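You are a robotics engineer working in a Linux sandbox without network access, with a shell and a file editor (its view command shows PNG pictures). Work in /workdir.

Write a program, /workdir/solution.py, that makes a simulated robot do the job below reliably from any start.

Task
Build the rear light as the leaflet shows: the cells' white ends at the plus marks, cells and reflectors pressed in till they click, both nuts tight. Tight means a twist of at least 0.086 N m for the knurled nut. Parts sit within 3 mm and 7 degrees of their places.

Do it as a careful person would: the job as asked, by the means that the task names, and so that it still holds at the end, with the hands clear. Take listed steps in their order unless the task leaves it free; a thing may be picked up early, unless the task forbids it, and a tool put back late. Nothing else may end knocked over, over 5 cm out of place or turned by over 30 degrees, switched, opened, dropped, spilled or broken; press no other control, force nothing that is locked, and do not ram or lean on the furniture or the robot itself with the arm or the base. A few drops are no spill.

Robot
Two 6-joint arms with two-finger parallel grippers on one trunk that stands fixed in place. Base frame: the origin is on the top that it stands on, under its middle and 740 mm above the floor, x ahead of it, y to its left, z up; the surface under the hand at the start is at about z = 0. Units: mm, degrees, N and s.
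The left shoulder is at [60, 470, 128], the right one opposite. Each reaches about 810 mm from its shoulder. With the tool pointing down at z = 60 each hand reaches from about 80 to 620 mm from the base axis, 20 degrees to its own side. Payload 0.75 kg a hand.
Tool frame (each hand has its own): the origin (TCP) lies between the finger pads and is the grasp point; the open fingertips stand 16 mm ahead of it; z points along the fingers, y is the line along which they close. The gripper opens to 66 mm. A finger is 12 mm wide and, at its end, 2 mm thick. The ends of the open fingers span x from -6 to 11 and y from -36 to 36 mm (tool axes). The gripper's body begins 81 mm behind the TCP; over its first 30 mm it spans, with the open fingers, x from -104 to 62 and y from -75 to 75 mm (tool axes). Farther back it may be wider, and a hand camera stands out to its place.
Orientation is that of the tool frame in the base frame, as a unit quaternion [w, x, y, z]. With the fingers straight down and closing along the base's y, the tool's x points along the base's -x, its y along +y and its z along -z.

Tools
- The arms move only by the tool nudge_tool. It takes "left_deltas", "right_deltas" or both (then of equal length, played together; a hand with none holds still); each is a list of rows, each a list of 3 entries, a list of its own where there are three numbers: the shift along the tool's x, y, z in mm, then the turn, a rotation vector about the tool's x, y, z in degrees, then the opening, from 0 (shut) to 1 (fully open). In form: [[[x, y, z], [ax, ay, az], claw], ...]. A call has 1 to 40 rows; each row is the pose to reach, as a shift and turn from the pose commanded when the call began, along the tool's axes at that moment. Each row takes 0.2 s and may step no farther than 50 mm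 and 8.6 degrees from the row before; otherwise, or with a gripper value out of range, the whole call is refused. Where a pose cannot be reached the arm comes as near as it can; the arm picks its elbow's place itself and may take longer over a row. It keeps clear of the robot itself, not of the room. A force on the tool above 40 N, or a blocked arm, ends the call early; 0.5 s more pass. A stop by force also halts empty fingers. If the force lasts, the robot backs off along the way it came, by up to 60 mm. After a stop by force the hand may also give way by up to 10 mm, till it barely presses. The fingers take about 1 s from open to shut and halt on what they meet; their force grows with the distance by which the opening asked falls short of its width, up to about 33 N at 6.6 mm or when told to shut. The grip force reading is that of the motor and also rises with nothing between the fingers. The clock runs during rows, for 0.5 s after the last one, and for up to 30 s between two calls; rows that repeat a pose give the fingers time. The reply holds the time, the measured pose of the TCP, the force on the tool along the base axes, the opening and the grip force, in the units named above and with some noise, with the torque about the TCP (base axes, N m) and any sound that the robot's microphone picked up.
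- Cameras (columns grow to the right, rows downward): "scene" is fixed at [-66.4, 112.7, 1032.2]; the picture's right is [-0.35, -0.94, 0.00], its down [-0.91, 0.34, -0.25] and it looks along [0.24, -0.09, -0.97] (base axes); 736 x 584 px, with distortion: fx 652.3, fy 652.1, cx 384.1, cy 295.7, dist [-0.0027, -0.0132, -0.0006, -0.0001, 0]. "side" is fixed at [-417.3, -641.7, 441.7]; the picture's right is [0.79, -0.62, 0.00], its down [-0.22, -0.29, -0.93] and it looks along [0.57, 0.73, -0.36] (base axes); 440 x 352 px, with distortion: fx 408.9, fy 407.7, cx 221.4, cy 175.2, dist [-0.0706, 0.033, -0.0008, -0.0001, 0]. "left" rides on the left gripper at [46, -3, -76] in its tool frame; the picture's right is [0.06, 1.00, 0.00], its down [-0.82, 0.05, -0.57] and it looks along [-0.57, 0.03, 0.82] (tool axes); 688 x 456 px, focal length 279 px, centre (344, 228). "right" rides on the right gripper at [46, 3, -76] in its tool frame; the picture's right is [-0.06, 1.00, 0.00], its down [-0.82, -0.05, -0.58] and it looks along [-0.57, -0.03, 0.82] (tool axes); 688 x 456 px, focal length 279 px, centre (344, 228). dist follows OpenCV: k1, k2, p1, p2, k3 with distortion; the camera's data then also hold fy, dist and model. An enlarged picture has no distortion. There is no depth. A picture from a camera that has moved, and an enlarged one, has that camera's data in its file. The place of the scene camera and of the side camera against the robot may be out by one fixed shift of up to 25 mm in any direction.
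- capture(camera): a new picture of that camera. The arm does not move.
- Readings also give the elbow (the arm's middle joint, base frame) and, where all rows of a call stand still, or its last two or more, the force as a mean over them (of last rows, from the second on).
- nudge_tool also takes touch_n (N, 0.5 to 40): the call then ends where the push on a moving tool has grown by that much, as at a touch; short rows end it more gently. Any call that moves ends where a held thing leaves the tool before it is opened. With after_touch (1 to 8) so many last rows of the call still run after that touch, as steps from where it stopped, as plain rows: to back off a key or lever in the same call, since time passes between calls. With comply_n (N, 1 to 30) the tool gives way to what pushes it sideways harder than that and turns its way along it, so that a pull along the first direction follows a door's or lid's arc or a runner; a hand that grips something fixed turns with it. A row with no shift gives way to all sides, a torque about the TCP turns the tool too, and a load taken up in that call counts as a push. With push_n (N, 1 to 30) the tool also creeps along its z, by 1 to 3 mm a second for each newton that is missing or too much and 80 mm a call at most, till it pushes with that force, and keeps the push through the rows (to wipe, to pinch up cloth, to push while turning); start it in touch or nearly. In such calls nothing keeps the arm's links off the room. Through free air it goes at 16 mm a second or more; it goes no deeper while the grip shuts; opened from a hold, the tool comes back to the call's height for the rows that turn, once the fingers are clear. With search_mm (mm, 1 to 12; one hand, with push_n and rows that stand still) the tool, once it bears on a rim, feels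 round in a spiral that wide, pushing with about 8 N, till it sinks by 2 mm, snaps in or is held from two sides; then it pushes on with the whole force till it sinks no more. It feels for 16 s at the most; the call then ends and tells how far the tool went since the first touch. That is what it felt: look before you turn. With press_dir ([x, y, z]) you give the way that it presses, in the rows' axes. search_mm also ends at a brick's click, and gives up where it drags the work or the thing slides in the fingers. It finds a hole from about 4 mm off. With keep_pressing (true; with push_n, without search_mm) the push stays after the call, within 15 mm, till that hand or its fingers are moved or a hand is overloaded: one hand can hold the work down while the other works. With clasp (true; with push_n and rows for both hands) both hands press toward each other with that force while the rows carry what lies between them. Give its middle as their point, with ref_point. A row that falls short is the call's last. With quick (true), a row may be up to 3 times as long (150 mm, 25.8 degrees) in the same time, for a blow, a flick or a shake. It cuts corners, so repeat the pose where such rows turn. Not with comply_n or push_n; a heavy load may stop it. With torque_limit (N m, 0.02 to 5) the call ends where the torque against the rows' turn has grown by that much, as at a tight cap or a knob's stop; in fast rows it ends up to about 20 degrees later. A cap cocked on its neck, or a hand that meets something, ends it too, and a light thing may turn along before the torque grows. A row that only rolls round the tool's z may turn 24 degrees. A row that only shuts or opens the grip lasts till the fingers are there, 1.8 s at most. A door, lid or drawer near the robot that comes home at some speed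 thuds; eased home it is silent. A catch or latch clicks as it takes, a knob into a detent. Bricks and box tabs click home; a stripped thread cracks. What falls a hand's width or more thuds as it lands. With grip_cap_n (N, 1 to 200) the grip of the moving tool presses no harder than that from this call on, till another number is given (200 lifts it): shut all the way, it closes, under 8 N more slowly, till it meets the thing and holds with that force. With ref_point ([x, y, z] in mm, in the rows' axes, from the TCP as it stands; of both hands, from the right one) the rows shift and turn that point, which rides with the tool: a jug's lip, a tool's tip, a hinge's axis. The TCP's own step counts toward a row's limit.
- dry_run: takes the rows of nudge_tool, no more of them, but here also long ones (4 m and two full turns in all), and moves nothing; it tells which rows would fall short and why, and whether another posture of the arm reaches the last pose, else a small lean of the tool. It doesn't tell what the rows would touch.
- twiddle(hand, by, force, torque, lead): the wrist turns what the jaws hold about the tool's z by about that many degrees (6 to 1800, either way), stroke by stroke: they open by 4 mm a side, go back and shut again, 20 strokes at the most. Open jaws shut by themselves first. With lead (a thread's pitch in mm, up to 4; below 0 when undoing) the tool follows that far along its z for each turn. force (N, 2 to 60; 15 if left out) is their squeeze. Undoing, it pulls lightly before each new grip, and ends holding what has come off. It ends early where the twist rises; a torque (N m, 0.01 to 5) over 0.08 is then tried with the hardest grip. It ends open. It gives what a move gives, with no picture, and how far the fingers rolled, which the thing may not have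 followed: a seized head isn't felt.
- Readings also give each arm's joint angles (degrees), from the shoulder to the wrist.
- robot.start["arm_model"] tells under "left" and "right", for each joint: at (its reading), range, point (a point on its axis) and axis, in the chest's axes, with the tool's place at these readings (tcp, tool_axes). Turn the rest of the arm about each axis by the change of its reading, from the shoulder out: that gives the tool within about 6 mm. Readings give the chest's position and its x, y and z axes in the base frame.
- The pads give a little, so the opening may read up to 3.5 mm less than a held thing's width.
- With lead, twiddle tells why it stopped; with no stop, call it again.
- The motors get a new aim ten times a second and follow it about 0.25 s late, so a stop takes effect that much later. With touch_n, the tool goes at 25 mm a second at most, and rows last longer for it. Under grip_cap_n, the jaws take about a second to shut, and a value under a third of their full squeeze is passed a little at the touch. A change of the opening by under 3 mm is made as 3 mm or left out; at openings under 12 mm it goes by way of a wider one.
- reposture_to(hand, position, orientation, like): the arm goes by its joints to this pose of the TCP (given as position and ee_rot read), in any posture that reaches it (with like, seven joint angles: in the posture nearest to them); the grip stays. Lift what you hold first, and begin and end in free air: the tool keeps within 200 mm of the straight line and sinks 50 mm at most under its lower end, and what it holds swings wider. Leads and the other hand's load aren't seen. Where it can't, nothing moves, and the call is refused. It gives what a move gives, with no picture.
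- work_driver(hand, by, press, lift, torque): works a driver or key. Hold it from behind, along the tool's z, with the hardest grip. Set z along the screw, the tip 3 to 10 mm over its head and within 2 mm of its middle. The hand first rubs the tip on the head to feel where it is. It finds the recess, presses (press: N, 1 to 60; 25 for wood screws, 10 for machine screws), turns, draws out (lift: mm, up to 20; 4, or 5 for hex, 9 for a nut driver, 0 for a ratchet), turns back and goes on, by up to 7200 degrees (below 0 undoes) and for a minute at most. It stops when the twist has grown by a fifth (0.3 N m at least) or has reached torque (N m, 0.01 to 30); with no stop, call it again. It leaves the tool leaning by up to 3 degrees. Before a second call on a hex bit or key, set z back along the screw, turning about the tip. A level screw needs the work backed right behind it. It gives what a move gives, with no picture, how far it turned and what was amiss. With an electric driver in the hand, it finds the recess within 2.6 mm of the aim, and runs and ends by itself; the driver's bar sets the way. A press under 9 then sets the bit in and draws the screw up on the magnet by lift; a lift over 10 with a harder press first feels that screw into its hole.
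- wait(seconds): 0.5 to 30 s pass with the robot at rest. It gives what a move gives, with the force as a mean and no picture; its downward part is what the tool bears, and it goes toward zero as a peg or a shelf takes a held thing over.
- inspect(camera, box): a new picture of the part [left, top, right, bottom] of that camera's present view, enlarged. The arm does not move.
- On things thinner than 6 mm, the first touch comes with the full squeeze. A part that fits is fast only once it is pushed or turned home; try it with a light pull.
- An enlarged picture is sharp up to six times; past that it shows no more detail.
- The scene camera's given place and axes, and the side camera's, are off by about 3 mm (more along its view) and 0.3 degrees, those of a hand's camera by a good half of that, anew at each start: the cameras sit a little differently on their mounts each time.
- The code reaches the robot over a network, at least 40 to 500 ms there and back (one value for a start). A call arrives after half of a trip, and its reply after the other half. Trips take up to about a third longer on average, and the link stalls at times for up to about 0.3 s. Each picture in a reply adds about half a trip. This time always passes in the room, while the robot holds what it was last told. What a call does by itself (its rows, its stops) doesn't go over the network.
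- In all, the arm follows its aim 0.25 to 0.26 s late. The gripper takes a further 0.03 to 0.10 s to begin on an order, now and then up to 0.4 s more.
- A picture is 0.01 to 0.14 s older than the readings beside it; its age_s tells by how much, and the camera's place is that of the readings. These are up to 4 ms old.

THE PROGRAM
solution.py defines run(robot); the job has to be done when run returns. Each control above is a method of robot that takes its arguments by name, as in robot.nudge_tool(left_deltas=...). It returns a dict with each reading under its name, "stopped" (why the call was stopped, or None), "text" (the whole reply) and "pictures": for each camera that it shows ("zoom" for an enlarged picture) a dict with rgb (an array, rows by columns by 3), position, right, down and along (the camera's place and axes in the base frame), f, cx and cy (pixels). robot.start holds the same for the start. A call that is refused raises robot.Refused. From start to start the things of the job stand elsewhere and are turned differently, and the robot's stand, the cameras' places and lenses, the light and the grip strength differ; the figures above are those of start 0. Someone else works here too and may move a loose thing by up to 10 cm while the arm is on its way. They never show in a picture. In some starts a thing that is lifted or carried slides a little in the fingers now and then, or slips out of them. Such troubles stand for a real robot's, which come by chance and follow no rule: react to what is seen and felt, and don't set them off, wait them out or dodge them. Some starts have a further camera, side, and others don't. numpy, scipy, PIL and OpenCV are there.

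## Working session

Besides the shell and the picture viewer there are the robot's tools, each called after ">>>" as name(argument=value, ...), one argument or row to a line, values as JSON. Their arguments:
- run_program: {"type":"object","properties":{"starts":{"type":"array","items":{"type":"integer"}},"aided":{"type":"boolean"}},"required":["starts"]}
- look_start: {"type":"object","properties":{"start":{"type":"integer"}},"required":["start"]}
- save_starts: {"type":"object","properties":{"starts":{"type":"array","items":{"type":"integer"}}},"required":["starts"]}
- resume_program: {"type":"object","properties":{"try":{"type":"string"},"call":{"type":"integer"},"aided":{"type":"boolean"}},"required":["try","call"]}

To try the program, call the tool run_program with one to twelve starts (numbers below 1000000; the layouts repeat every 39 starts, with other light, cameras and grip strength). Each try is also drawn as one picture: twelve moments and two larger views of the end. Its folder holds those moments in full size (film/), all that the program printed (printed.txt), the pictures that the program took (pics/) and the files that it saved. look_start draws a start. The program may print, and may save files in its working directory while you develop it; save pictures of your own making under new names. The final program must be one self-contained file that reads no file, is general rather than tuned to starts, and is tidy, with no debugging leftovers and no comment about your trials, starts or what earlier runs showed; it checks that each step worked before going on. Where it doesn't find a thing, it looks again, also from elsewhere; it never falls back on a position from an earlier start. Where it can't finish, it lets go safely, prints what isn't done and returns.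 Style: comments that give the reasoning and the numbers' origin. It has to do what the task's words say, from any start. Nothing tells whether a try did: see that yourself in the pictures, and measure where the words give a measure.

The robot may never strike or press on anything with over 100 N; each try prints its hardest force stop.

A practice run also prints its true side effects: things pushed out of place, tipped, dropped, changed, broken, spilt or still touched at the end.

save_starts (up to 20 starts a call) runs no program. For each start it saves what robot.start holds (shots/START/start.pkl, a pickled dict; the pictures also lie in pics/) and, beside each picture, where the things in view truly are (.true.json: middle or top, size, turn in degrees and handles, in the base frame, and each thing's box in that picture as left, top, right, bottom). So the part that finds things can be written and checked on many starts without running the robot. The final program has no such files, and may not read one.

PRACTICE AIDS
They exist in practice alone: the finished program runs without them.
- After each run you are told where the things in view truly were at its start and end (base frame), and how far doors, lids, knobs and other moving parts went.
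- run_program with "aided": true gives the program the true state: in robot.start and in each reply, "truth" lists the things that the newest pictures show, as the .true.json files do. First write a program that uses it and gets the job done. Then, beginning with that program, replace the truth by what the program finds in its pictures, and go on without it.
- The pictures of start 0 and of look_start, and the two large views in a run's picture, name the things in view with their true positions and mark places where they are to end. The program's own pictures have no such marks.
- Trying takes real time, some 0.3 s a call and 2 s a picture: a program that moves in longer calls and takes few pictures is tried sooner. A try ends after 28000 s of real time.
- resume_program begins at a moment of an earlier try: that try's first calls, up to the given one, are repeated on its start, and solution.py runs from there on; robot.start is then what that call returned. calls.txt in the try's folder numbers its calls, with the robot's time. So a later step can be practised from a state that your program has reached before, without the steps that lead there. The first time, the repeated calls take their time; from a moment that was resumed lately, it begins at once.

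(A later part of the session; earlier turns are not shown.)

>>> run_program(
  starts=[1,12],
)

```text
start 1: the program ran to its end; ended at 1510 s after 895 calls; force stops 0; side effects: none; picture: runs/023_start1/film.png
truly, at the start (base frame, mm): diode board middle [103.0, 253.0, 7.0], turned 53.0 degrees; mirror cup middle [328.0, 351.0, 5.0], turned 179.0 degrees; light cover middle [293.0, -103.0, 11.0], turned -103.0 degrees; battery cell middle [369.0, 57.0, 7.0], turned -38.0 degrees; prism reflector middle [52.0, -264.0, 5.0], turned -22.0 degrees; knurled nut middle [69.0, -170.0, 6.0], turned 59.0 degrees; battery cell middle [101.0, 127.0, 7.0], turned 98.0 degrees; prism reflector middle [162.0, -319.0, 5.0], turned -176.0 degrees; knurled nut middle [126.0, -125.0, 6.0], turned -46.0 degrees; rear light leaflet middle [527.0, -7.0, 133.0], turned -90.0 degrees; lens wipe box middle [610.0, 375.0, 38.0], turned -94.0 degrees
truly, at the end (base frame, mm): diode board middle [211.0, 10.0, 37.0], turned -90.0 degrees; light cover middle [210.0, 11.0, 49.0], turned -90.0 degrees; battery cell middle [210.0, 48.0, 39.0], turned -90.0 degrees; prism reflector middle [210.0, 43.0, 62.0], turned 90.0 degrees; knurled nut middle [210.0, 71.0, 62.0], turned 42.0 degrees; battery cell middle [211.0, -28.0, 39.0], turned -90.0 degrees; prism reflector middle [211.0, -21.0, 63.0], turned -90.0 degrees; knurled nut middle [210.0, -51.0, 63.0], turned -10.0 degrees; carrier clip box middle [610.0, 500.0, 55.0], turned -88.0 degrees
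 reflector share 1.00 n 100 strain 1.2 moved [ 0.13 -0.31  1.16  0.12 -0.11  0.06]
   come_down True calls 2 miss [0.46 0.62 0.5 ]
      lower 6.0: tips [ -44.4  -328.83    8.59   -0.16   -0.21    4.2 ] F [0.4 0.1 5.8] open 53.6
      lower 4.4: tips [ -44.31 -328.98    3.98   -0.19   -0.26    4.08] F [0.8 0.9 5.3] open 53.6
   [115] check_hand reflector share 1.00 n 71 strain 0.6 moved [-0.04  0.21 -0.34  1.04 -0.37 -0.27]
   held right [ 2.22 -0.04 19.29] lean 1 open 42.9
== put_in right reflector[218. -24.] | call 838 t 1442.6 real 1002
   [116] check_hand reflector share 0.77 n 55 strain 0.3 moved [-0.07  0.02  0.15 -0.49  0.22  0.05]
   [117] sight_holder holder share 0.80 n 86 strain 0.6 moved [ 0.22  0.12 -0.06  0.02  0.02  0.01]
   come_down True calls 13 miss [0.23 0.29 0.17]
   [118] check_hand reflector share 0.69 n 49 strain 0.5 moved [ 0.09 -0.01 -0.39  0.99  0.21  0.03]
   [119] check_cover cover share 0.95 n 135 strain 1.2 moved [ 0.39  0.36 -0.28 -0.05  0.09 -0.1 ]
   come_down True calls 20 miss [0.61 0.53 0.15]
   [120] check_hand reflector share 0.64 n 46 strain 0.1 moved [-0.    0.03  0.13 -0.5   0.05  0.03]
   [121] check_cover cover share 0.98 n 140 strain 0.4 moved [ 0.05  0.2   0.   -0.03  0.01  0.02]
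      lower 5.3: part [   0.87  -32.23   58.1    -0.61    0.76 -179.65] F [ 0.9  4.4 10.1] open 42.9
      press 3.0: part [   0.65  -29.78   56.91   -0.34    1.64 -179.84] F [ 0.97  4.67 11.44] open 42.9
      press 3.0: part [   0.91  -29.34   56.88   -0.29    1.92 -179.87] F [ 1.36  5.64 15.13] open 42.9
      press 3.0: part [   0.97  -29.28   56.76   -0.18    2.19 -179.57] F [ 0.71  2.7  19.  ] open 42.9
      press 2.8: part [   0.99  -29.25   56.75   -0.1     2.42 -179.57] F [-0.16  0.17 21.8 ] open 42.9
      press 2.2: part [   1.03  -29.2    56.74   -0.03    2.6  -179.47] F [-0.74 -0.63 24.38] open 42.9
   t 1496.2 call 887 REPLY None | heard: snap
      press 1.7: part [   1.04  -29.29   56.53   -0.02    2.66 -179.58] F [-0.8  -1.3  26.49] open 42.9
   t 1498.1 call 888 REPLY None | heard: pop
== make_fast reflector[218. -23.] | call 890 t 1501.0 real 1057
== inspect_seat reflector[218. -23.] | call 890 t 1501.0 real 1057
   [122] sight_holder holder share 0.71 n 99 strain 0.6 moved [ 0.12  0.18 -0.05  0.01  0.02  0.01]
   [123] check_place reflector share 0.78 n 78 strain 1.2 moved [ 0.4  -0.42 -1.03  2.95 -0.06  0.05]
   seat [   0.58  -30.25   56.97   -0.29   -1.96 -179.68] offset [1.59 0.04 1.25]
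END calls 895 real 1062

start 12: the program crashed; ended at 1 s after 2 calls; force stops 0; side effects: none; picture: runs/023_start12/film.png
truly, at the start (base frame, mm): diode board middle [259.0, -195.0, 7.0], turned 114.0 degrees; mirror cup middle [177.0, 207.0, 5.0], turned -32.0 degrees; light cover middle [194.0, -330.0, 11.0], turned 122.0 degrees; battery cell middle [387.0, 94.0, 7.0], turned -94.0 degrees; prism reflector middle [331.0, -208.0, 5.0], turned -60.0 degrees; knurled nut middle [374.0, -59.0, 6.0], turned -133.0 degrees; battery cell middle [438.0, -74.0, 7.0], turned -52.0 degrees; prism reflector middle [380.0, -294.0, 5.0], turned -160.0 degrees; knurled nut middle [414.0, -199.0, 6.0], turned -86.0 degrees
truly, at the end (base frame, mm): diode board middle [259.0, -195.0, 7.0], turned 114.0 degrees; mirror cup middle [177.0, 207.0, 5.0], turned -32.0 degrees; light cover middle [194.0, -330.0, 11.0], turned 122.0 degrees; battery cell middle [387.0, 94.0, 7.0], turned -94.0 degrees; prism reflector middle [331.0, -208.0, 5.0], turned -60.0 degrees; knurled nut middle [374.0, -59.0, 6.0], turned -133.0 degrees; battery cell middle [438.0, -74.0, 7.0], turned -52.0 degrees; prism reflector middle [380.0, -294.0, 5.0], turned -160.0 degrees; knurled nut middle [414.0, -199.0, 6.0], turned -86.0 degrees
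END calls 1 real 0
Traceback (most recent call last):
  File "solution.py", line 1793, in run
    try: _run(Proxy(robot))
         ~~~~^^^^^^^^^^^^^^
  File "solution.py", line 1682, in run
    job.build()
    ~~~~~~~~~^^
  File "solution.py", line 1663, in build
    self.park(arm)
    ~~~~~~~~~^^^^^
  File "solution.py", line 1269, in park
    arm.go(arm.within_reach(at_height(arm.tool, max(arm.tool[2, 3], 130))))
    ~~~~~~^^^^^^^^^^^^^^^^^^^^^^^^^^^^^^^^^^^^^^^^^^^^^^^^^^^^^^^^^^^^^^^^^
  File "solution.py", line 833, in go
    self.send(commands, **options)
    ~~~~~~~~~^^^^^^^^^^^^^^^^^^^^^
  File "solution.py", line 798, in send
    self.read(self.robot.nudge_tool(**self.rows(start, part), **options))
              ~~~~~~~~~~~~~~~~~~~~~^^^^^^^^^^^^^^^^^^^^^^^^^^^^^^^^^^^^^
  File "solution.py", line 1696, in call
    r = f(**kw); DBG["calls"] += 1
Refused: 1.0015151515151515 is not a number from 0 to 1
```

```bash
cd /workdir; cat dev/o1.txt
```

```text
0 H[259.  56.] 0.78 n9 | boa l 0/0 | cup l 0/0 | cel l 2/0 | cel l 2/0 | cov l 1/0 | nut r 0/0 t0 | nut r 9/16 t0 | ref r 0/0 | ref r 8/16  13s
1 H[218.   9.] 0.73 n9 | boa l 0/0 | cup l 0/0 | cel l 2/0 | cel l 2/0 | cov r 6/0 | nut r 0/0 t0 | nut r 2/0 t0 | ref r 0/0 | ref r 0/0  6s
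2 H[320.  11.] 0.72 n9 | boa l 1/0 | cup l 0/0 | cel l 2/0 | cel l 3/0 | cov r 1/0 | nut r 0/0 t0 | nut l 0/0 t0 | ref r 0/0 | ref r 4/8  6s
3 H[261.   8.] 0.76 n9 | boa l 0/0 | cup l 0/0 | cel l 2/0 | cel l 2/0 | cov r 1/0 | nut r 0/0 t0 | nut r 3/8 t0 | ref r 0/0 | ref r 1/0  6s
4 H[313.  18.] 0.76 n9 | boa l 0/0 | cup r 0/0 | cel l 2/0 | cel l 2/0 | cov r 1/0 | nut l 0/0 t0 | nut r 0/0 t0 | ref r 0/0 | ref r 4/8  5s
5 H[262. -38.] 0.76 n9 | boa r 2/0 | cup r 0/0 | cel r 2/0 | cel l 3/0 | cov r 1/0 | nut r 0/0 t0 | nut r 10/24 t0 | ref r 0/0 | ref r 0/0  20s
6 H[262.  60.] 0.74 n9 | boa l 0/0 | cup l 0/0 | cel l 2/0 | cel l 7/16 | cov r 3/0 | nut r 0/0 t0 | nut r 9/16 t0 | ref r 0/0 | ref r 7/8  13s
7 H[268.  59.] 0.78 n9 | boa l 0/0 | cup l 0/0 | cel l 2/0 | cel l 3/0 | cov r 4/0 | nut r 0/0 t0 | nut r 10/16 t0 | ref r 0/0 | ref r 8/16  11s
8 H[266.  12.] 0.76 n9 | boa l 0/0 | cup r 6/16 | cel l 2/0 | cel l 2/0 | cov r 1/0 | nut r 0/0 t0 | nut r 4/8 t0 | ref r 0/0 | ref r 1/0  10s
9 H[267.  59.] 0.77 n9 | boa l 0/0 | cup l 0/0 | cel l 2/0 | cel l 2/0 | cov r 3/0 | nut r 0/0 t0 | nut r 9/16 t0 | ref r 0/0 | ref r 7/16  13s
10 H[314.   9.] 0.78 n9 | boa l 0/0 | cup r 0/0 | cel l 2/0 | cel l 9/16 | cov r 1/0 | nut r 0/0 t0 | nut r 6/8 t0 | ref r 0/0 | ref r 3/8  13s
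11 H[317.  21.] 0.76 n9 | boa l 0/0 | cup l 0/0 | cel l 2/0 | cel l 2/0 | cov r 1/0 | nut r 0/0 t0 | nut r 7/16 t0 | ref r 0/0 | ref r 5/8  8s
12 H[311. -41.] 0.75 n9 | boa r 0/0 | cup l 2/0 | cel r 2/0 | cel l 2/0 | cov r 1/0 | nut r 0/0 t0 | nut r 6/8 t0 | ref r 0/0 | ref r 0/0  11s
13 H[266.  73.] 0.75 n9 | boa l 0/0 | cup l 0/0 | cel l 2/0 | cel l 3/0 | cov r 4/8 | nut r 0/0 t0 | nut l 3/8 t0 | ref r 1/0 | ref r 8/16  8s
14 H[264.   8.] 0.75 n9 | boa l 2/0 | cup l 0/0 | cel l 2/0 | cel l 2/0 | cov r 1/0 | nut r 0/0 t0 | nut r 3/8 t0 | ref r 0/0 | ref r 1/0  6s
15 H[165.  63.] 0.76 n9 | boa l 0/0 | cup l 0/0 | cel l 2/0 | cel l 2/0 | cov r 1/0 | nut l 0/0 t0 | nut l 0/0 t0 | ref r 0/0 | ref r 3/8  8s
16 H[308. -40.] 0.56 n9 | boa r 0/0 | cup r 0/0 | cel l 2/0 | cel l 5/0 | cov r 1/0 | nut r 0/0 t0 | nut r 0/0 t0 | ref r 0/0 | ref r 0/0  8s
17 H[260. -44.] 0.76 n9 | boa l 0/0 | cup l 0/0 | cel l 2/0 | cel l 3/0 | cov r 3/0 | nut r 0/0 t0 | nut r 0/0 t0 | ref r 0/0 | ref r 0/0  5s
18 H[256.  61.] 0.76 n9 | boa l 0/0 | cup l 0/0 | cel l 2/0 | cel l 2/0 | cov r 3/0 | nut l 0/0 t0 | nut r 3/8 t0 | ref r 0/0 | ref r 7/16  10s
19 H[259. -49.] 0.75 n9 | boa l 0/0 | cup r 0/0 | cel l 3/0 | cel l 10/24 | cov r 1/0 | nut r 0/0 t0 | nut r 0/0 t0 | ref r 0/0 | ref r 0/0  8s
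20 H[307.  11.] 0.74 n9 | boa l 2/0 | cup l 0/0 | cel l 2/0 | cel l 2/0 | cov r 1/0 | nut r 0/0 t0 | nut l 10/24 t0 | ref r 0/0 | ref r 3/8  20s
21 H[314.  11.] 0.78 n9 | boa l 0/0 | cup l 0/0 | cel l 2/0 | cel l 2/0 | cov r 1/0 | nut r 0/0 t0 | nut l 2/0 t0 | ref r 0/0 | ref r 3/8  7s
22 H[219.  10.] 0.74 n9 | boa r 0/0 | cup l 0/0 | cel l 2/0 | cel l 2/0 | cov r 1/0 | nut r 0/0 t0 | nut r 2/0 t0 | ref r 0/0 | ref r 3/8  7s
23 H[309.  12.] 0.77 n9 | boa l 0/0 | cup l 0/0 | cel l 2/0 | cel l 6/8 | cov r 1/0 | nut r 0/0 t0 | nut l 6/16 t0 | ref r 0/0 | ref r 3/8  12s
24 H[261.  54.] 0.74 n9 | boa r 1/0 | cup l 0/0 | cel l 2/0 | cel l 2/0 | cov r 2/0 | nut r 0/0 t0 | nut l 6/16 t0 | ref r 0/0 | ref r 6/8  10s
25 H[264. -41.] 0.77 n9 | boa l 0/0 | cup l 0/0 | cel l 2/0 | cel l 2/0 | cov r 6/0 | nut r 0/0 t0 | nut r 0/0 t0 | ref r 0/0 | ref r 0/0  5s
26 H[307.   5.] 0.74 n9 | boa l 0/0 | cup l 0/0 | cel l 2/0 | cel l 2/0 | cov r 1/0 | nut r 0/0 t0 | nut r 5/8 t0 | ref r 0/0 | ref r 3/0  9s
27 H[266.  63.] 0.76 n9 | boa l 0/0 | cup l 0/0 | cel l 2/0 | cel l 2/0 | cov r 4/0 | nut l 0/0 t0 | nut r 0/0 t0 | ref r 0/0 | ref r 8/16  8s
28 H[212.  59.] 0.76 n9 | boa l 0/0 | cup l 0/0 | cel l 2/0 | cel l 2/0 | cov r 1/0 | nut r 0/0 t0 | nut l 6/16 t0 | ref l 0/0 | ref r 0/0  23s
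29 H[254. -36.] 0.77 n9 | boa r 0/0 | cup l 0/0 | cel l 2/0 | cel l 2/0 | cov r 1/0 | nut l 0/0 t0 | nut r 0/0 t0 | ref r 0/0 | ref r 0/0  4s
30 H[210.  10.] 0.77 n9 | boa l 0/0 | cup l 0/0 | cel l 2/0 | cel l 3/0 | cov r 1/0 | nut r 0/0 t0 | nut r 2/0 t0 | ref r 0/0 | ref r 7/16  7s
31 H[256. -39.] 0.77 n9 | boa r 6/0 | cup l 0/0 | cel l 2/0 | cel l 2/0 | cov r 1/0 | nut r 0/0 t0 | nut r 0/0 t0 | ref r 0/0 | ref r 1/0  4s
32 H[312.   7.] 0.76 n9 | boa l 0/0 | cup l 0/0 | cel l 2/0 | cel l 2/0 | cov r 1/0 | nut r 0/0 t0 | nut r 6/8 t0 | ref r 0/0 | ref r 3/8  8s
33 H[315.   7.] 0.78 n9 | boa l 0/0 | cup l 0/0 | cel l 2/0 | cel l 2/0 | cov r 1/0 | nut r 0/0 t0 | nut r 16/16 t0 | ref r 0/0 | ref r 3/8  17s
34 H[211.  12.] 0.77 n9 | boa l 0/0 | cup l 0/0 | cel l 2/0 | cel l 2/0 | cov r 1/0 | nut r 0/0 t0 | nut r 2/0 t0 | ref r 0/0 | ref r 7/16  7s
35 H[255.  63.] 0.78 n9 | boa l 0/0 | cup l 0/0 | cel l 2/0 | cel l 2/0 | cov r 3/0 | nut r 0/0 t0 | nut l 4/8 t0 | ref r 0/0 | ref r 7/16  8s
36 H[313.   6.] 0.65 n9 | boa l 0/0 | cup l 0/0 | cel l 2/0 | cel r 4/8 | cov r 1/0 | nut r 0/0 t0 | nut l 2/0 t0 | ref r 0/0 | ref r 3/8  6s
37 H[310.   6.] 0.55 n9 | boa r 8/16 | cup l 0/0 | cel l 2/0 | cel l 2/0 | cov r 1/0 | nut r 0/0 t0 | nut l 2/0 t0 | ref r 0/0 | ref r 4/8  6s
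38 H[316.  11.] 0.67 n9 | boa r 0/0 | cup l 0/0 | cel l 2/0 | cel l 4/0 | cov r 1/0 | nut r 0/0 t0 | nut r 6/16 t0 | ref r 0/0 | ref r 4/8  10s
```

```bash
cd /workdir && grep -v -E "^   \[[0-9]+\] (sight_holder|measure|find_mount)" runs/023_start1/printed.txt | cut -c1-170 | sed -n '1,175p'
```

```text
== survey  | call 6 t 13.1 real 6
    [('holder', [218.0, 9.0, 0.0], 1.0), ('leaflet', [441.0, -9.0, 0.0], 0.83), ('tray', [279.0, 228.0, 0.0], 0.9), ('cover', [301.0, -104.0, 0.0], 0.82), ('diode bo', [1
== step  | call 16 t 13.1 real 22
== take diode board[113. 252.] | call 17 t 13.1 real 27
== calibrate left | call 18 t 13.1 real 27
   come_down True calls 5 miss [0.47 1.05 0.2 ]
      lower 6.0: tips [-104.97  241.96   12.65    0.07    0.08  -36.13] F [ 0.9 -1.   5.6] open 43.9
      lower 6.0: tips [-104.75  241.77    7.4     0.04    0.05  -36.21] F [ 0.  -1.4  5.4] open 43.9
      lower 5.9: tips [-105.18  241.88    1.01    0.01    0.07  -36.36] F [ 2.  -0.7  5.2] open 43.9
   [9] check_hand board share 0.85 n 121 strain 0.5 moved [ 0.21 -0.01 -0.03  0.2   0.08  0.1 ]
   held left [ 1.28  0.21 16.76] lean 0 open 33.3
== put_in left diode board[218.   9.] | call 49 t 81.3 real 61
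   [10] check_hand board share 0.86 n 122 strain 0.1 moved [-0.    0.03 -0.08  0.09 -0.11 -0.05]
   come_down True calls 18 miss [ 0.49 -1.14  0.44]
   [12] check_hand board share 0.73 n 103 strain 0.3 moved [-0.04  0.18  0.18 -1.03 -0.05  0.02]
      lower 6.0: part [-0.03  0.06 40.3  -0.17  1.32  0.23] F [  4.8 -14.   -1.9] open 33.3
      lower 6.0: part [ 0.31 -0.39 38.23 -0.54  1.28  0.21] F [  2.7 -10.3   0. ] open 33.3
      lower 6.0: part [ 0.35 -0.7  35.14 -0.96  1.26  0.2 ] F [ 2.  -5.7  3. ] open 33.3
      lower 6.0: part [ 0.34 -0.56 32.64 -1.16  1.19  0.21] F [ 0.5 -2.8  4. ] open 33.3
      lower 4.2: part [ 0.13 -0.7  31.02 -1.27  1.16  0.29] F [ 0.  -1.1  7. ] open 33.3
      lower 2.5: part [ 0.22 -0.7  30.73 -1.32  1.14  0.4 ] F [-0.2  0.1 11.8] open 33.3
== make_fast diode board[218.   9.] | call 82 t 122.8 real 93
== inspect_seat diode board[218.   9.] | call 82 t 122.8 real 93
   [14] check_place board share 0.74 n 118 strain 0.6 moved [-0.23 -0.46  0.64  1.19 -0.56 -0.5 ]
   seat [ 0.21 -0.51 30.03 -0.51 -0.    0.5 ] offset [0.55 0.03 0.71]
== step  | call 87 t 125.9 real 96
== take mirror cup[338. 348.] | call 87 t 125.9 real 96
   come_down True calls 2 miss [ 0.08 -0.92  0.18]
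      lower 6.0: tips [119.21 339.71   7.28  -0.13  -0.07   0.19] F [ 1.5 -1.2  4.6] open 33.8
      lower 5.5: tips [119.18 339.64   1.48  -0.16  -0.11   0.18] F [ 2.4 -1.4  4.7] open 33.8
   [17] check_hand cup share 0.95 n 84 strain 0.7 moved [ 0.18  0.05 -0.78  0.08  0.07  0.03]
   held left [ 1.54  0.16 15.89] lean 0 open 22.9
== put_in left mirror cup[218.   8.] | call 100 t 144.7 real 107
   [18] check_hand cup share 0.95 n 84 strain 0.0 moved [ 0.01 -0.01 -0.01  0.02 -0.01 -0.01]
   come_down True calls 16 miss [0.63 1.66 0.15]
   [20] check_hand cup share 0.98 n 86 strain 0.1 moved [-0.01  0.   -0.    0.   -0.08 -0.05]
   come_down True calls 13 miss [0.36 0.02 0.38]
   [21] check_hand cup share 1.00 n 88 strain 0.0 moved [ 0.    0.01  0.   -0.12  0.02  0.02]
      lower 6.0: part [-0.12 -0.18 39.69 -0.64  0.18  0.35] F [ 1.1 -1.6  4.3] open 22.9
      lower 2.5: part [-0.02 -0.33 39.38 -0.74  0.14  0.35] F [ 2.1 -4.7  9.9] open 23.1
== make_fast mirror cup[218.   8.] | call 141 t 191.5 real 140
== inspect_seat mirror cup[218.   8.] | call 141 t 191.5 real 140
   [23] check_place cup share 1.00 n 126 strain 0.6 moved [ 0.7   0.35 -0.57 -0.5   0.58  0.4 ]
   seat [-0.1   0.35 40.13 -0.01 -0.31  0.36] offset [0.84 1.5  0.59]
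== step  | call 146 t 194.1 real 143
== take cell[378.  55.] | call 148 t 194.1 real 145
   come_down True calls 5 miss [0.65 0.64 0.39]
      lower 6.0: tips [ 159.94   45.73   15.57    0.55    0.12 -128.23] F [ 1.1 -1.   4. ] open 23.7
      lower 6.0: tips [ 159.98   46.08   10.07    0.54    0.22 -128.22] F [ 0.2 -0.2  3.8] open 23.7
      lower 4.0: tips [ 160.17   45.58    6.05    0.54    0.17 -128.23] F [ 0.6 -0.4  4.6] open 23.7
   [26] check_hand cell share 0.93 n 64 strain 0.8 moved [ 0.13 -0.69  0.78 -0.14  0.18 -0.28]
   held left [ 1.2   0.13 13.04] lean 1 open 12.7
== put_in left cell[218.  47.] | call 164 t 216.1 real 158
   [27] check_hand cell share 0.75 n 51 strain 1.7 moved [ 0.11  0.6  -1.97  3.61  0.13  0.24]
   come_down True calls 5 miss [0.21 0.16 0.13]
   [29] check_hand cell share 0.99 n 69 strain 1.6 moved [-0.13 -0.57  1.79 -3.49 -0.14 -0.16]
      lower 6.0: part [-0.36 37.7  46.58 11.92  3.21  0.31] F [ 0.2 -1.8  7.5] open 12.7
      lower 6.0: part [-0.19 37.83 43.88 11.72  3.17  0.02] F [ 1.3 -2.4 11.9] open 12.7
      press 3.0: part [ 0.33 37.58 42.27 11.68  3.07 -0.2 ] F [ 0.04  1.37 14.95] open 12.7
      press 3.0: part [ 0.32 37.58 42.17 11.68  3.07 -0.2 ] F [ 0.53 -0.54 19.34] open 12.7
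      press 2.7: part [ 0.32 38.06 40.96 11.65  3.06 -0.19] F [-0.1   2.18 21.13] open 12.7
      press 2.4: part [ 0.41 38.51 39.75 11.64  3.05 -0.17] F [-0.36  3.34 21.98] open 12.7
      press 2.2: part [ 0.91 38.96 37.09 11.71  3.   -0.15] F [-0.61  3.24 21.89] open 12.7
      press 2.2: part [ 1.02 39.01 36.77 11.63  2.97 -0.14] F [ 0.38  2.12 26.52] open 12.7
      press 1.3: part [ 1.02 39.   36.79 11.55  2.94 -0.15] F [-0.19  2.96 29.29] open 12.7
      press 1.0: part [ 1.03 38.96 36.68 11.51  2.93 -0.15] F [-0.54  3.91 29.57] open 12.7
      press 1.0: part [ 1.02 38.99 36.67 11.49  2.92 -0.15] F [-0.4   4.02 31.77] open 12.7
      press 1.0: part [ 1.13 38.95 36.66 11.44  2.9  -0.14] F [-0.57  4.28 33.98] open 12.7
== make_fast cell[218.  47.] | call 190 t 247.0 real 183
== inspect_seat cell[218.  47.] | call 190 t 247.0 real 183
   [31] check_place cell share 0.93 n 100 strain 4.0 moved [ 0.18  5.44 -4.96 -4.1  -0.74  0.65]
the cell does not lie in its place; trying again
== recover  | call 195 t 250.1 real 185
== step  | call 198 t 254.4 real 187
== take cell[109. 126.] | call 200 t 254.4 real 193
   come_down True calls 2 miss [0.72 0.08 0.29]
      lower 6.0: tips [-111.01  117.5    11.6    -0.65   -0.02 -172.21] F [ 0.2 -1.9  4.9] open 24.2
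      lower 6.0: tips [-110.63  117.31    6.56   -0.66   -0.07 -172.23] F [ 0.3 -1.3  4.5] open 24.2
      lower 1.9: tips [-110.4   116.95    4.17   -0.64   -0.17 -172.31] F [-0.5 -2.3  5.5] open 24.2
   [34] check_hand cell share 0.74 n 55 strain 1.2 moved [ 0.17 -1.5   0.66 -0.47 -0.21  0.24]
   held left [ 2.06  0.12 12.97] lean 1 open 12.7
== put_in left cell[218. -29.] | call 217 t 286.7 real 212
   [35] check_hand cell share 0.92 n 69 strain 0.5 moved [ 0.03  0.03 -0.7   0.25 -0.04  0.15]
   come_down True calls 24 miss [0.27 1.05 0.42]
   [37] check_hand cell share 0.84 n 62 strain 0.7 moved [-0.03  0.31 -0.73  1.93  0.09  0.04]
      lower 6.0: part [ -0.02 -37.42  47.08 -11.55   1.81  -0.54] F [-0.4  2.2  3.9] open 12.7
      lower 6.0: part [  0.36 -37.29  44.71 -11.68   1.76  -0.46] F [-0.6  6.  10.2] open 12.7
      press 3.0: part [  0.61 -37.35  42.83 -11.88   1.65  -0.52] F [-0.04  2.2  10.98] open 12.7
   t 327.8 call 251 REPLY None | heard: snap
      press 3.0: part [  0.45 -37.53  40.41 -11.97   1.7   -0.44] F [-0.55  3.37 11.83] open 12.7
== make_fast cell[218. -29.] | call 254 t 331.9 real 244
== inspect_seat cell[218. -29.] | call 254 t 331.9 real 244
   [39] check_place cell share 0.96 n 91 strain 1.1 moved [-0.2   0.81 -1.05 -2.67 -0.08 -0.2 ]
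   seat [  0.64 -37.46  41.75 -11.97  -0.97  -0.06] offset [0.7  2.75 0.97]
== step  | call 259 t 335.2 real 247
== take cell[218.  46.] | call 259 t 335.2 real 249
   come_down True calls 3 miss [0.48 0.3  0.17]
      lower 6.0: tips [ 7.08 36.98 49.52  0.17 30.39 -0.32] F [ 1.5 -1.2  4.1] open 18.7
      lower 6.0: tips [ 6.34 37.89 42.71  0.2  30.42 -0.48] F [ 0.9 -0.3  4. ] open 18.7
      lower 3.1: tips [ 6.7  37.79 40.13  0.21 30.4  -0.42] F [ 1.8 -0.6  4.1] open 18.7
   [42] check_hand cell share 0.49 n 34 strain 2.1 moved [-0.04  1.58 -1.65  7.13  0.27  0.47]
   [43] check_hand cell share 0.96 n 69 strain 1.8 moved [ 0.09  1.08 -1.01 20.77  0.99  0.96]
   held left [ 8.56  0.11 15.15] lean 30 open 12.7
== put_in left cell[218.  47.] | call 274 t 357.8 real 265
   [44] check_hand cell share 0.99 n 71 strain 0.2 moved [ 0.06  0.1  -0.19  0.61  0.01  0.13]
   come_down True calls 5 miss [ 0.37 -0.04  0.25]
   [46] check_hand cell share 0.89 n 64 strain 0.2 moved [ 0.04 -0.08  0.12 -0.72 -0.06  0.08]
      lower 6.0: part [ 0.04 38.07 46.64 11.96 -0.73 -0.16] F [ 1.  -2.7  5.4] open 12.7
      lower 6.0: part [ 0.15 38.06 44.59 11.81 -0.78 -0.26] F [ 1.  -0.7 13.1] open 12.7
      press 3.0: part [ 0.32 38.37 42.1  11.79 -0.76 -0.44] F [ 0.07  1.13 14.28] open 12.7
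      press 3.0: part [ 0.41 38.25 41.   11.67 -0.8  -0.54] F [ 2.17 -3.59 17.92] open 12.7
      press 3.0: part [ 0.4  38.34 40.51 11.58 -0.83 -0.54] F [ 0.23  1.54 20.31] open 12.7
      press 2.5: part [ 0.52 38.65 39.1  11.63 -0.91 -0.59] F [-0.33  2.98 20.88] open 12.7
      press 2.4: part [ 0.73 39.16 36.78 11.53 -0.92 -0.54] F [-0.16  2.63 21.35] open 12.7
      press 2.3: part [ 0.91 39.55 35.37 11.48 -0.94 -0.52] F [ 0.13  3.09 21.97] open 12.7
      press 2.2: part [ 1.09 39.54 34.39 11.43 -0.95 -0.61] F [-0.71  3.84 23.27] open 12.7
      press 1.9: part [ 1.   39.51 33.59 11.38 -0.97 -0.62] F [-0.39  4.13 24.52] open 12.7
      press 1.7: part [ 1.09 39.6  33.38 11.34 -0.98 -0.61] F [-2.17  8.93 25.7 ] open 12.7
      press 1.5: part [ 1.13 39.63 33.07 11.4  -1.04 -0.77] F [-2.24  8.54 29.97] open 12.7
      press 1.0: part [ 1.24 39.58 33.05 11.35 -1.06 -0.76] F [-2.05  8.17 32.15] open 12.7
      press 1.0: part [ 1.23 39.59 33.08 11.33 -1.07 -0.76] F [-2.28  8.84 32.15] open 12.7
      press 1.0: part [ 1.22 39.62 33.08 11.31 -1.08 -0.76] F [-1.83  8.6  33.81] open 12.7
== make_fast cell[218.  47.] | call 303 t 391.4 real 291
== inspect_seat cell[218.  47.] | call 303 t 391.4 real 291
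   [48] check_place cell share 0.71 n 76 strain 3.6 moved [-0.16  4.11 -5.79  2.32  0.16 -0.03]
   seat [ 1.56 38.14 40.07 11.35  1.24 -0.39] offset [1.37 1.07 1.29]
== press_home cell[218.  47.] | call 308 t 394.6 real 294
   come_down True calls 4 miss [0.8  0.35 0.13]
      lower 6.0: tips [  2.21  34.23  47.83  -0.02  -0.03 -68.98] F [ 1.8 -1.7 12.4] open 0.0
      press 3.0: tips [  2.79  33.52  47.67  -0.21  -0.32 -68.95] F [ 1.09 -0.97 16.63] open 0.0
      press 3.0: tips [  2.8   33.35  47.67  -0.35  -0.51 -68.95] F [ 0.34  0.71 19.93] open 0.0
   t 408.8 call 318 REPLY None | heard: snap
      press 2.6: tips [  2.17  32.04  45.89  -0.55  -0.77 -69.08] F [-0.06  0.5  19.2 ] open 0.0
== inspect_seat cell[218.  47.] | call 320 t 412.0 real 303
   [50] check_place cell share 1.00 n 107 strain 1.0 moved [-0.79 -0.18 -1.08 -0.63  1.31  0.58]
   seat [ 0.53 38.5  40.95 11.33 -0.27  0.06] offset [0.6  1.95 0.27]
== step  | call 325 t 414.4 real 306
== take cover[ 301. -104.] | call 325 t 414.4 real 306
== calibrate right | call 327 t 422.7 real 310
   come_down True calls 10 miss [0.59 0.43 0.43]
      lower 6.0: tips [  79.16 -127.12   15.57   -0.      0.1    77.11] F [-2.5 -3.1  3. ] open 66.0
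      lower 6.0: tips [  79.62 -126.52   10.47   -0.04    0.2    77.1 ] F [-0.3  1.1  3.7] open 66.0
      lower 6.0: tips [  79.75 -126.57    4.86   -0.01    0.07   77.09] F [0.8 1.7 5.2] open 66.0
      lower 1.9: tips [  79.79 -126.51    2.96   -0.      0.06   77.09] F [0.5 1.7 5.3] open 66.0
   [59] check_hand cover share 0.76 n 134 strain 1.1 moved [ 0.12  0.53  1.49  0.24 -0.08  0.21]
   held right [-15.59   0.05  19.28] lean 0 open 56.9
== put_in right cover[218.   9.] | call 363 t 479.9 real 341
   [60] check_hand cover share 0.84 n 149 strain 0.1 moved [-0.01  0.    0.04 -0.09  0.05  0.08]
   come_down True calls 10 miss [ 0.3  -0.13  0.06]
   [62] check_hand cover share 0.85 n 150 strain 0.1 moved [ 0.02 -0.03 -0.13  0.02 -0.03 -0.  ]
      lower 6.0: part [  1.12  -0.04  62.67  -0.11   0.08 179.86] F [0.3 2.2 4.1] open 56.9
      lower 6.0: part [  0.98   0.21  57.19  -0.12   0.04 179.88] F [0.9 2.3 3.5] open 56.9
      lower 6.0: part [  1.13   0.23  52.1   -0.14  -0.01 179.87] F [0.1 2.5 3.8] open 56.9
      lower 6.0: part [  0.79   0.39  46.18  -0.19  -0.07 179.93] F [0.7 2.4 3.1] open 56.9
      lower 6.0: part [  0.68   0.54  39.6   -0.2   -0.15 179.94] F [0.5 2.  4.6] open 56.9
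      lower 3.2: part [  0.61   0.74  37.91  -0.21  -0.21 179.96] F [0.5 3.7 6.6] open 56.9
      lower 1.5: part [  0.61   0.71  37.82  -0.22  -0.23 179.96] F [ 1.2  5.9 12.9] open 56.9
== make_fast cover[218.   9.] | call 389 t 508.4 real 362
== inspect_seat cover[218.   9.] | call 389 t 508.4 real 362
   [64] check_place cover share 0.86 n 178 strain 0.7 moved [ 0.17 -0.88 -0.63  0.16  0.18  0.26]
   seat [  0.38  -0.36  37.92   0.26  -0.01 179.85] offset [0.52 0.02 0.22]
== step  | call 394 t 511.3 real 365
== take knurled nut[ 133. -125.] | call 398 t 511.3 real 368
   come_down True calls 5 miss [ 0.71 -0.24  0.37]
      lower 6.0: tips [ -83.85 -132.5     8.02    0.11    0.19    0.48] F [-0.6  1.4  4.7] open 27.8
      lower 5.0: tips [ -83.92 -132.95    3.19    0.09    0.18    0.48] F [0.4 1.3 4. ] open 27.8
   [67] check_hand nut share 0.93 n 56 strain 0.6 moved [-0.03  0.23 -0.89  0.41 -0.01 -0.01]
   held right [ 0.93 -0.01 17.93] lean 0 open 16.6
== put_in right knurled nut[218. -52.] | call 417 t 535.0 real 381
   [68] check_hand nut share 0.63 n 38 strain 0.1 moved [ 0.    0.01  0.11 -0.25  0.09  0.06]
   come_down True calls 12 miss [0.35 0.46 0.08]
   [70] check_hand nut share 0.76 n 45 strain 0.1 moved [ 0.03  0.   -0.08  0.09  0.05  0.03]
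      lower 6.0: part [ -0.08 -60.82  64.91   0.18  -0.08  30.13] F [-0.2  1.1  6. ] open 16.6
      lower 6.0: part [  0.03 -60.03  60.8    0.31  -0.16  30.14] F [ 1.   4.2 10. ] open 16.9
== make_fast knurled nut[218. -52.] | call 440 t 560.7 real 401
```

```bash
cd /workdir && grep -v -E "^   \[[0-9]+\] (sight_holder|measure|find_mount)" runs/023_start1/printed.txt | cut -c1-150 | sed -n '176,330p' | grep -v "tighten 0.5"
```

```text
== inspect_seat knurled nut[218. -52.] | call 440 t 560.7 real 401
   [72] check_place nut share 0.83 n 79 strain 0.6 moved [ 0.06  0.3  -0.83  0.12  0.77  0.54]
   seat [ -0.21 -60.19  61.65   1.21   0.16  30.14] offset [0.83 4.65 1.2 ]
== tighten knurled nut[218. -52.] | call 443 t 562.0 real 403
   come_down True calls 5 miss [0.55 0.68 0.44]
      lower 6.0: tips [ -0.37 -60.94  69.23  -0.25  -0.36  69.72] F [0.8 2.9 4.9] open 27.3
      lower 3.6: tips [ -0.41 -60.87  66.12  -0.2   -0.43  69.73] F [-0.1  2.8  4.7] open 27.3
   come_down True calls 6 miss [0.35 0.25 0.22]
      lower 6.0: tips [ -0.21 -61.96  65.03  -0.16   0.17  69.65] F [0.7 2.2 4.2] open 27.8
      lower 2.5: tips [ -0.37 -61.43  62.24  -0.19   0.23  69.58] F [ 0.4 -0.1  4.3] open 27.8
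   t 706.3 call 490 REPLY None | fingers rolled: 483.0 / strokes: 8
the nut is not tight yet; trying again
== recover  | call 492 t 709.6 real 495
== step  | call 495 t 713.8 real 497
== make_fast knurled nut[218. -52.] | call 495 t 713.8 real 497
== inspect_seat knurled nut[218. -52.] | call 495 t 713.8 real 497
   [74] check_place nut share 0.79 n 75 strain 1.7 moved [ 0.18 -1.5   3.03 -0.42 -0.12 -0.09]
   seat [ -0.08 -60.75  58.22   0.85   0.45  30.15] offset [0.26 1.22 0.96]
== tighten knurled nut[218. -52.] | call 499 t 715.8 real 499
   come_down True calls 2 miss [0.57 0.37 0.36]
      lower 6.0: tips [  0.47 -61.11  65.76  -0.04   0.31  69.46] F [0.2 1.2 5.3] open 27.6
      lower 3.3: tips [  0.44 -61.38  62.05  -0.18   0.35  69.52] F [1.4 1.4 4.6] open 27.6
   t 760.9 call 507 REPLY the grip shut on nothing | fingers rolled: 291.0 / strokes: 3 / stopped: the grip shut on nothing
the nut is not tight yet; trying again
== recover  | call 509 t 763.9 real 527
== step  | call 512 t 768.3 real 528
== make_fast knurled nut[218. -52.] | call 512 t 768.3 real 528
== inspect_seat knurled nut[218. -52.] | call 512 t 768.3 real 528
   [76] check_place nut share 0.72 n 68 strain 0.6 moved [0.24 0.06 0.79 0.33 0.67 0.49]
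   seat [  0.05 -61.25  57.07   0.71  -0.46  30.15] offset [0.26 0.07 0.83]
== tighten knurled nut[218. -52.] | call 516 t 770.3 real 531
   come_down True calls 4 miss [0.14 0.39 0.13]
      lower 6.0: tips [ -0.19 -61.15  65.39   0.11  -0.05  69.71] F [0.7 1.6 4.5] open 28.1
      lower 2.9: tips [  0.02 -61.13  62.94   0.09  -0.03  69.59] F [0.5 1.9 5.1] open 28.1
   t 814.0 call 526 REPLY the grip shut on nothing | fingers rolled: 79.0 / strokes: 2 / stopped: the grip shut on nothing
the nut is not tight yet; trying again
== recover  | call 528 t 817.2 real 558
== step  | call 531 t 821.8 real 560
== make_fast knurled nut[218. -52.] | call 531 t 821.8 real 560
== inspect_seat knurled nut[218. -52.] | call 531 t 821.8 real 560
   [78] check_place nut share 0.72 n 55 strain 0.7 moved [ 0.41  0.6   0.37  0.09 -0.92 -0.65]
   seat [  1.1  -61.16  56.03  -0.18   0.4   30.15] offset [ 1.11 -0.97  0.43]
== tighten knurled nut[218. -52.] | call 535 t 823.8 real 562
   come_down True calls 3 miss [0.15 0.51 0.49]
      lower 6.0: tips [ -0.14 -61.15  65.43  -0.45   0.05  69.93] F [0.4 1.9 4.2] open 28.1
      lower 2.9: tips [ -0.19 -61.27  61.85  -0.46   0.07  69.93] F [0.3 1.4 5.1] open 28.1
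   t 847.6 call 544 REPLY the twist at the wrist rose to the torque asked for | fingers rolled: 20.0 / strokes: 2 / stopped: the twist at the wrist ro
== inspect_seat knurled nut[218. -52.] | call 546 t 851.0 real 577
   [80] check_place nut share 0.71 n 60 strain 1.0 moved [ 1.32  0.42 -0.19 -0.14  0.59  0.42]
   seat [  0.28 -60.21  56.19   0.51   0.67  30.14] offset [ 0.84 -0.81  0.83]
== step  | call 550 t 852.8 real 579
== take knurled nut[  76. -170.] | call 551 t 852.8 real 580
   come_down True calls 2 miss [ 0.24 -0.4   0.35]
      lower 6.0: tips [-138.5  -178.57    8.89   -0.14   -0.06    0.08] F [0.3 1.5 5.4] open 27.6
      lower 5.9: tips [-138.42 -178.7     2.3    -0.13   -0.12    0.16] F [0.1 3.  4.6] open 27.6
   [83] check_hand nut share 0.45 n 26 strain 0.1 moved [ 0.04 -0.01  0.12 -0.05  0.02  0.02]
   [84] check_hand nut share 0.41 n 24 strain 0.2 moved [-0.01  0.21 -0.61 -0.69 -0.16 -0.11]
the knurled nut is not to be made out between the fingers; trying again
== recover  | call 566 t 870.0 real 591
== step  | call 569 t 874.6 real 594
== put_in right knurled nut[218.  70.] | call 569 t 874.6 real 594
   [85] check_hand nut share 0.81 n 47 strain 0.4 moved [-0.02  0.12 -0.62 -0.1  -0.1  -0.07]
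   come_down True calls 9 miss [ 0.45 -1.47  0.12]
   [87] check_hand nut share 0.84 n 49 strain 0.2 moved [ 0.03 -0.05  0.12  0.15  0.12  0.08]
      lower 6.0: part [ 0.46 62.37 63.53  0.37  0.02 -0.03] F [ 3.6 12.7  4.1] open 16.6
      lower 6.0: part [ 0.39 61.89 56.85  0.31  0.07 -0.05] F [ 2.7 13.1  9.3] open 16.6
== make_fast knurled nut[218.  70.] | call 589 t 895.4 real 612
== inspect_seat knurled nut[218.  70.] | call 589 t 895.4 real 612
   [89] check_place nut share 0.61 n 57 strain 2.0 moved [-1.27  2.34 -2.56  0.35 -0.64 -0.45]
   seat [ 0.75 60.59 60.29 -0.45  0.47 -0.05] offset [0.86 3.29 0.65]
== tighten knurled nut[218.  70.] | call 592 t 896.9 real 614
   come_down True calls 5 miss [ 0.52 -0.05  0.33]
      lower 6.0: tips [ -0.74  61.    66.13  -0.23  -0.14 -68.25] F [-0.1 -1.   4.5] open 28.1
      lower 1.8: tips [ -0.57  61.2   64.82  -0.22  -0.14 -68.33] F [ 0.3 -0.6  4. ] open 28.1
   come_down True calls 11 miss [ 1.25 -0.08  0.21]
      lower 6.0: tips [  0.17  63.25  65.12   0.21   0.26 -68.04] F [ 0.7 -2.3  4.4] open 27.8
      lower 2.6: tips [  0.25  62.62  62.28   0.19   0.31 -68.02] F [-0.2 -1.   4.3] open 27.8
   t 1036.2 call 635 REPLY the grip shut on nothing | fingers rolled: 354.0 / strokes: 6 / stopped: the grip shut on nothing
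the nut is not tight yet; trying again
== recover  | call 637 t 1039.4 real 700
== step  | call 640 t 1044.4 real 702
== make_fast knurled nut[218.  70.] | call 640 t 1044.4 real 702
== inspect_seat knurled nut[218.  70.] | call 640 t 1044.4 real 702
   [91] check_place nut share 0.72 n 68 strain 1.2 moved [-0.28 -0.16  1.95  1.23 -0.79 -0.56]
   seat [-0.26 61.14 58.1   0.6  -0.72 -0.04] offset [0.29 1.1  0.93]
== tighten knurled nut[218.  70.] | call 644 t 1046.2 real 704
   come_down True calls 7 miss [0.88 1.55 0.38]
      lower 6.0: tips [ -0.24  59.54  67.34   0.07   0.27 -68.25] F [ 0.7 -0.4  3.8] open 27.6
      lower 4.8: tips [ -0.11  60.06  62.53   0.11   0.31 -68.33] F [ 0.3 -1.1  3.4] open 27.6
   t 1142.2 call 657 REPLY the grip shut on nothing | fingers rolled: 391.0 / strokes: 5 / stopped: the grip shut on nothing
the nut is not tight yet; trying again
== recover  | call 659 t 1145.0 real 768
== step  | call 662 t 1149.5 real 770
== make_fast knurled nut[218.  70.] | call 662 t 1149.5 real 770
== inspect_seat knurled nut[218.  70.] | call 662 t 1149.5 real 770
   [93] check_place nut share 0.69 n 65 strain 0.7 moved [ 0.14 -0.14  0.91 -0.39 -1.31 -0.95]
   seat [-0.59 60.91 57.07  1.89  0.35 -0.03] offset [0.6  0.07 1.93]
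== tighten knurled nut[218.  70.] | call 666 t 1151.4 real 772
   come_down True calls 4 miss [0.99 0.24 0.12]
      lower 6.0: tips [ -0.87  61.22  64.92  -0.16   0.1  -67.98] F [ 1.  -1.3  5.1] open 28.1
      lower 2.4: tips [ -0.71  61.47  62.31  -0.11   0.15 -68.16] F [ 0.5 -2.4  4.7] open 28.1
   t 1233.7 call 676 REPLY None | fingers rolled: 391.0 / strokes: 5
the nut is not tight yet; trying again
== recover  | call 678 t 1236.5 real 823
== step  | call 681 t 1240.7 real 826
== make_fast knurled nut[218.  70.] | call 681 t 1240.7 real 826
== inspect_seat knurled nut[218.  70.] | call 681 t 1240.7 real 826
   [95] check_place nut share 0.64 n 58 strain 1.0 moved [-0.15 -0.24  0.38  1.82  1.96  1.35]
   seat [-0.54 61.07 56.44 -1.08  0.1  -0.03] offset [ 0.55 -0.56  1.09]
== tighten knurled nut[218.  70.] | call 685 t 1242.7 real 828
   come_down True calls 4 miss [0.92 1.13 0.21]
      lower 6.0: tips [  0.18  60.84  66.03  -0.     0.17 -68.05] F [-0.2 -1.   4.8] open 28.1
      lower 3.5: tips [  0.42  59.89  62.21   0.01   0.2  -68.06] F [ 0.2 -0.9  4.3] open 28.1
   t 1287.3 call 695 REPLY the twist at the wrist rose to the torque asked for | fingers rolled: 155.0 / strokes: 4 / stopped: the twist at the wrist 
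== inspect_seat knurled nut[218.  70.] | call 697 t 1290.4 real 859
   [97] check_place nut share 0.73 n 52 strain 0.8 moved [ 0.24 -0.33  0.95  0.48 -1.45 -0.99]
   seat [-0.75 60.78 55.47  0.74  0.05 -0.03] offset [ 0.78 -1.53  0.75]
== step  | call 701 t 1292.5 real 861
== survey  | call 701 t 1292.5 real 861
    [('holder', [218.0, 9.0, 0.0], 1.0), ('leaflet', [441.0, -9.0, 0.0], 0.83), ('tray', [279.0, 228.0, 0.0], 0.9), ('diode bo', [218.0, 8.0, 30.0], 0
== take reflector[  58. -264.] | call 717 t 1301.3 real 877
   come_down True calls 2 miss [0.58 0.26 0.43]
      lower 6.0: tips [-156.44 -274.41    8.66    0.33    0.06  -22.64] F [0.6 2.3 5.4] open 53.8
      lower 4.5: tips [-156.45 -274.35    3.98    0.36    0.02  -22.65] F [-0.1  1.8  5.5] open 53.8
   [100] check_hand reflector share 0.86 n 60 strain 0.8 moved [-0.04 -0.38 -0.91  1.34  0.17  0.3 ]
   held right [ 2.64  0.01 18.45] lean 0 open 42.9
== put_in right reflector[219.  41.] | call 731 t 1324.4 real 887
   [101] check_hand reflector share 0.74 n 52 strain 0.3 moved [-0.11  0.03 -0.   -0.32 -0.01  0.04]
   come_down True calls 25 miss [0.51 0.76 0.05]
   [103] check_hand reflector share 0.74 n 52 strain 0.4 moved [ 0.1   0.06 -0.28  0.15 -0.08 -0.08]
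   [104] check_cover cover share 0.84 n 73 strain 2.1 moved [ 0.43  0.74  0.9   0.04  0.16 -0.21]
   come_down True calls 4 miss [0.41 1.15 0.28]
   [105] check_hand reflector share 0.61 n 43 strain 0.3 moved [-0.09 -0.    0.22 -0.36 -0.05  0.01]
   [106] check_cover cover share 0.92 n 82 strain 1.0 moved [-0.19  0.19  0.36  0.04  0.14 -0.15]
   come_down True calls 5 miss [ 0.17 -0.41  0.45]
   [107] check_hand reflector share 0.57 n 40 strain 0.1 moved [ 0.    0.   -0.03  0.06 -0.12 -0.03]
   [108] check_cover cover share 0.91 n 71 strain 0.6 moved [-0.2  -0.23  0.    0.03 -0.03  0.06]
      lower 4.9: part [   0.77   34.75   58.04    0.23   -0.12 -179.84] F [ 4.  16.4  0.3] open 42.9
      lower 3.1: part [   0.51   34.6    56.92    0.31    0.19 -179.92] F [ 5.1 22.2  2. ] open 42.9
      lower 2.0: part [   0.62   34.83   57.03    0.35    0.34 -179.93] F [ 3.9 16.2  1.4] open 42.9
      lower 2.1: part [   0.93   35.2    56.72    0.41    0.51 -179.95] F [ 3.9 16.8  4.4] open 42.9
      lower 1.8: part [   0.94   35.24   56.79    0.39    0.94 -180.  ] F [ 4.1 18.2  6.6] open 42.9
      lower 1.9: part [   0.87   35.28   56.78    0.47    1.22 -179.99] F [ 4.  15.8  7.2] open 42.9
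      lower 1.9: part [   0.88   35.22   56.86    0.51    1.38 -179.99] F [ 2.8 14.4  9.8] open 42.9
      press 3.0: part [   0.83   35.27   56.84    0.61    1.73 -179.88] F [ 2.65 11.36 10.75] open 42.9
      press 3.0: part [   0.87   35.36   56.91    0.72    2.07 -179.78] F [ 2.02  9.52 12.98] open 42.9
      press 3.0: part [   0.77   35.42   56.92    0.66    2.39 -179.72] F [ 1.54  7.21 14.99] open 42.9
```

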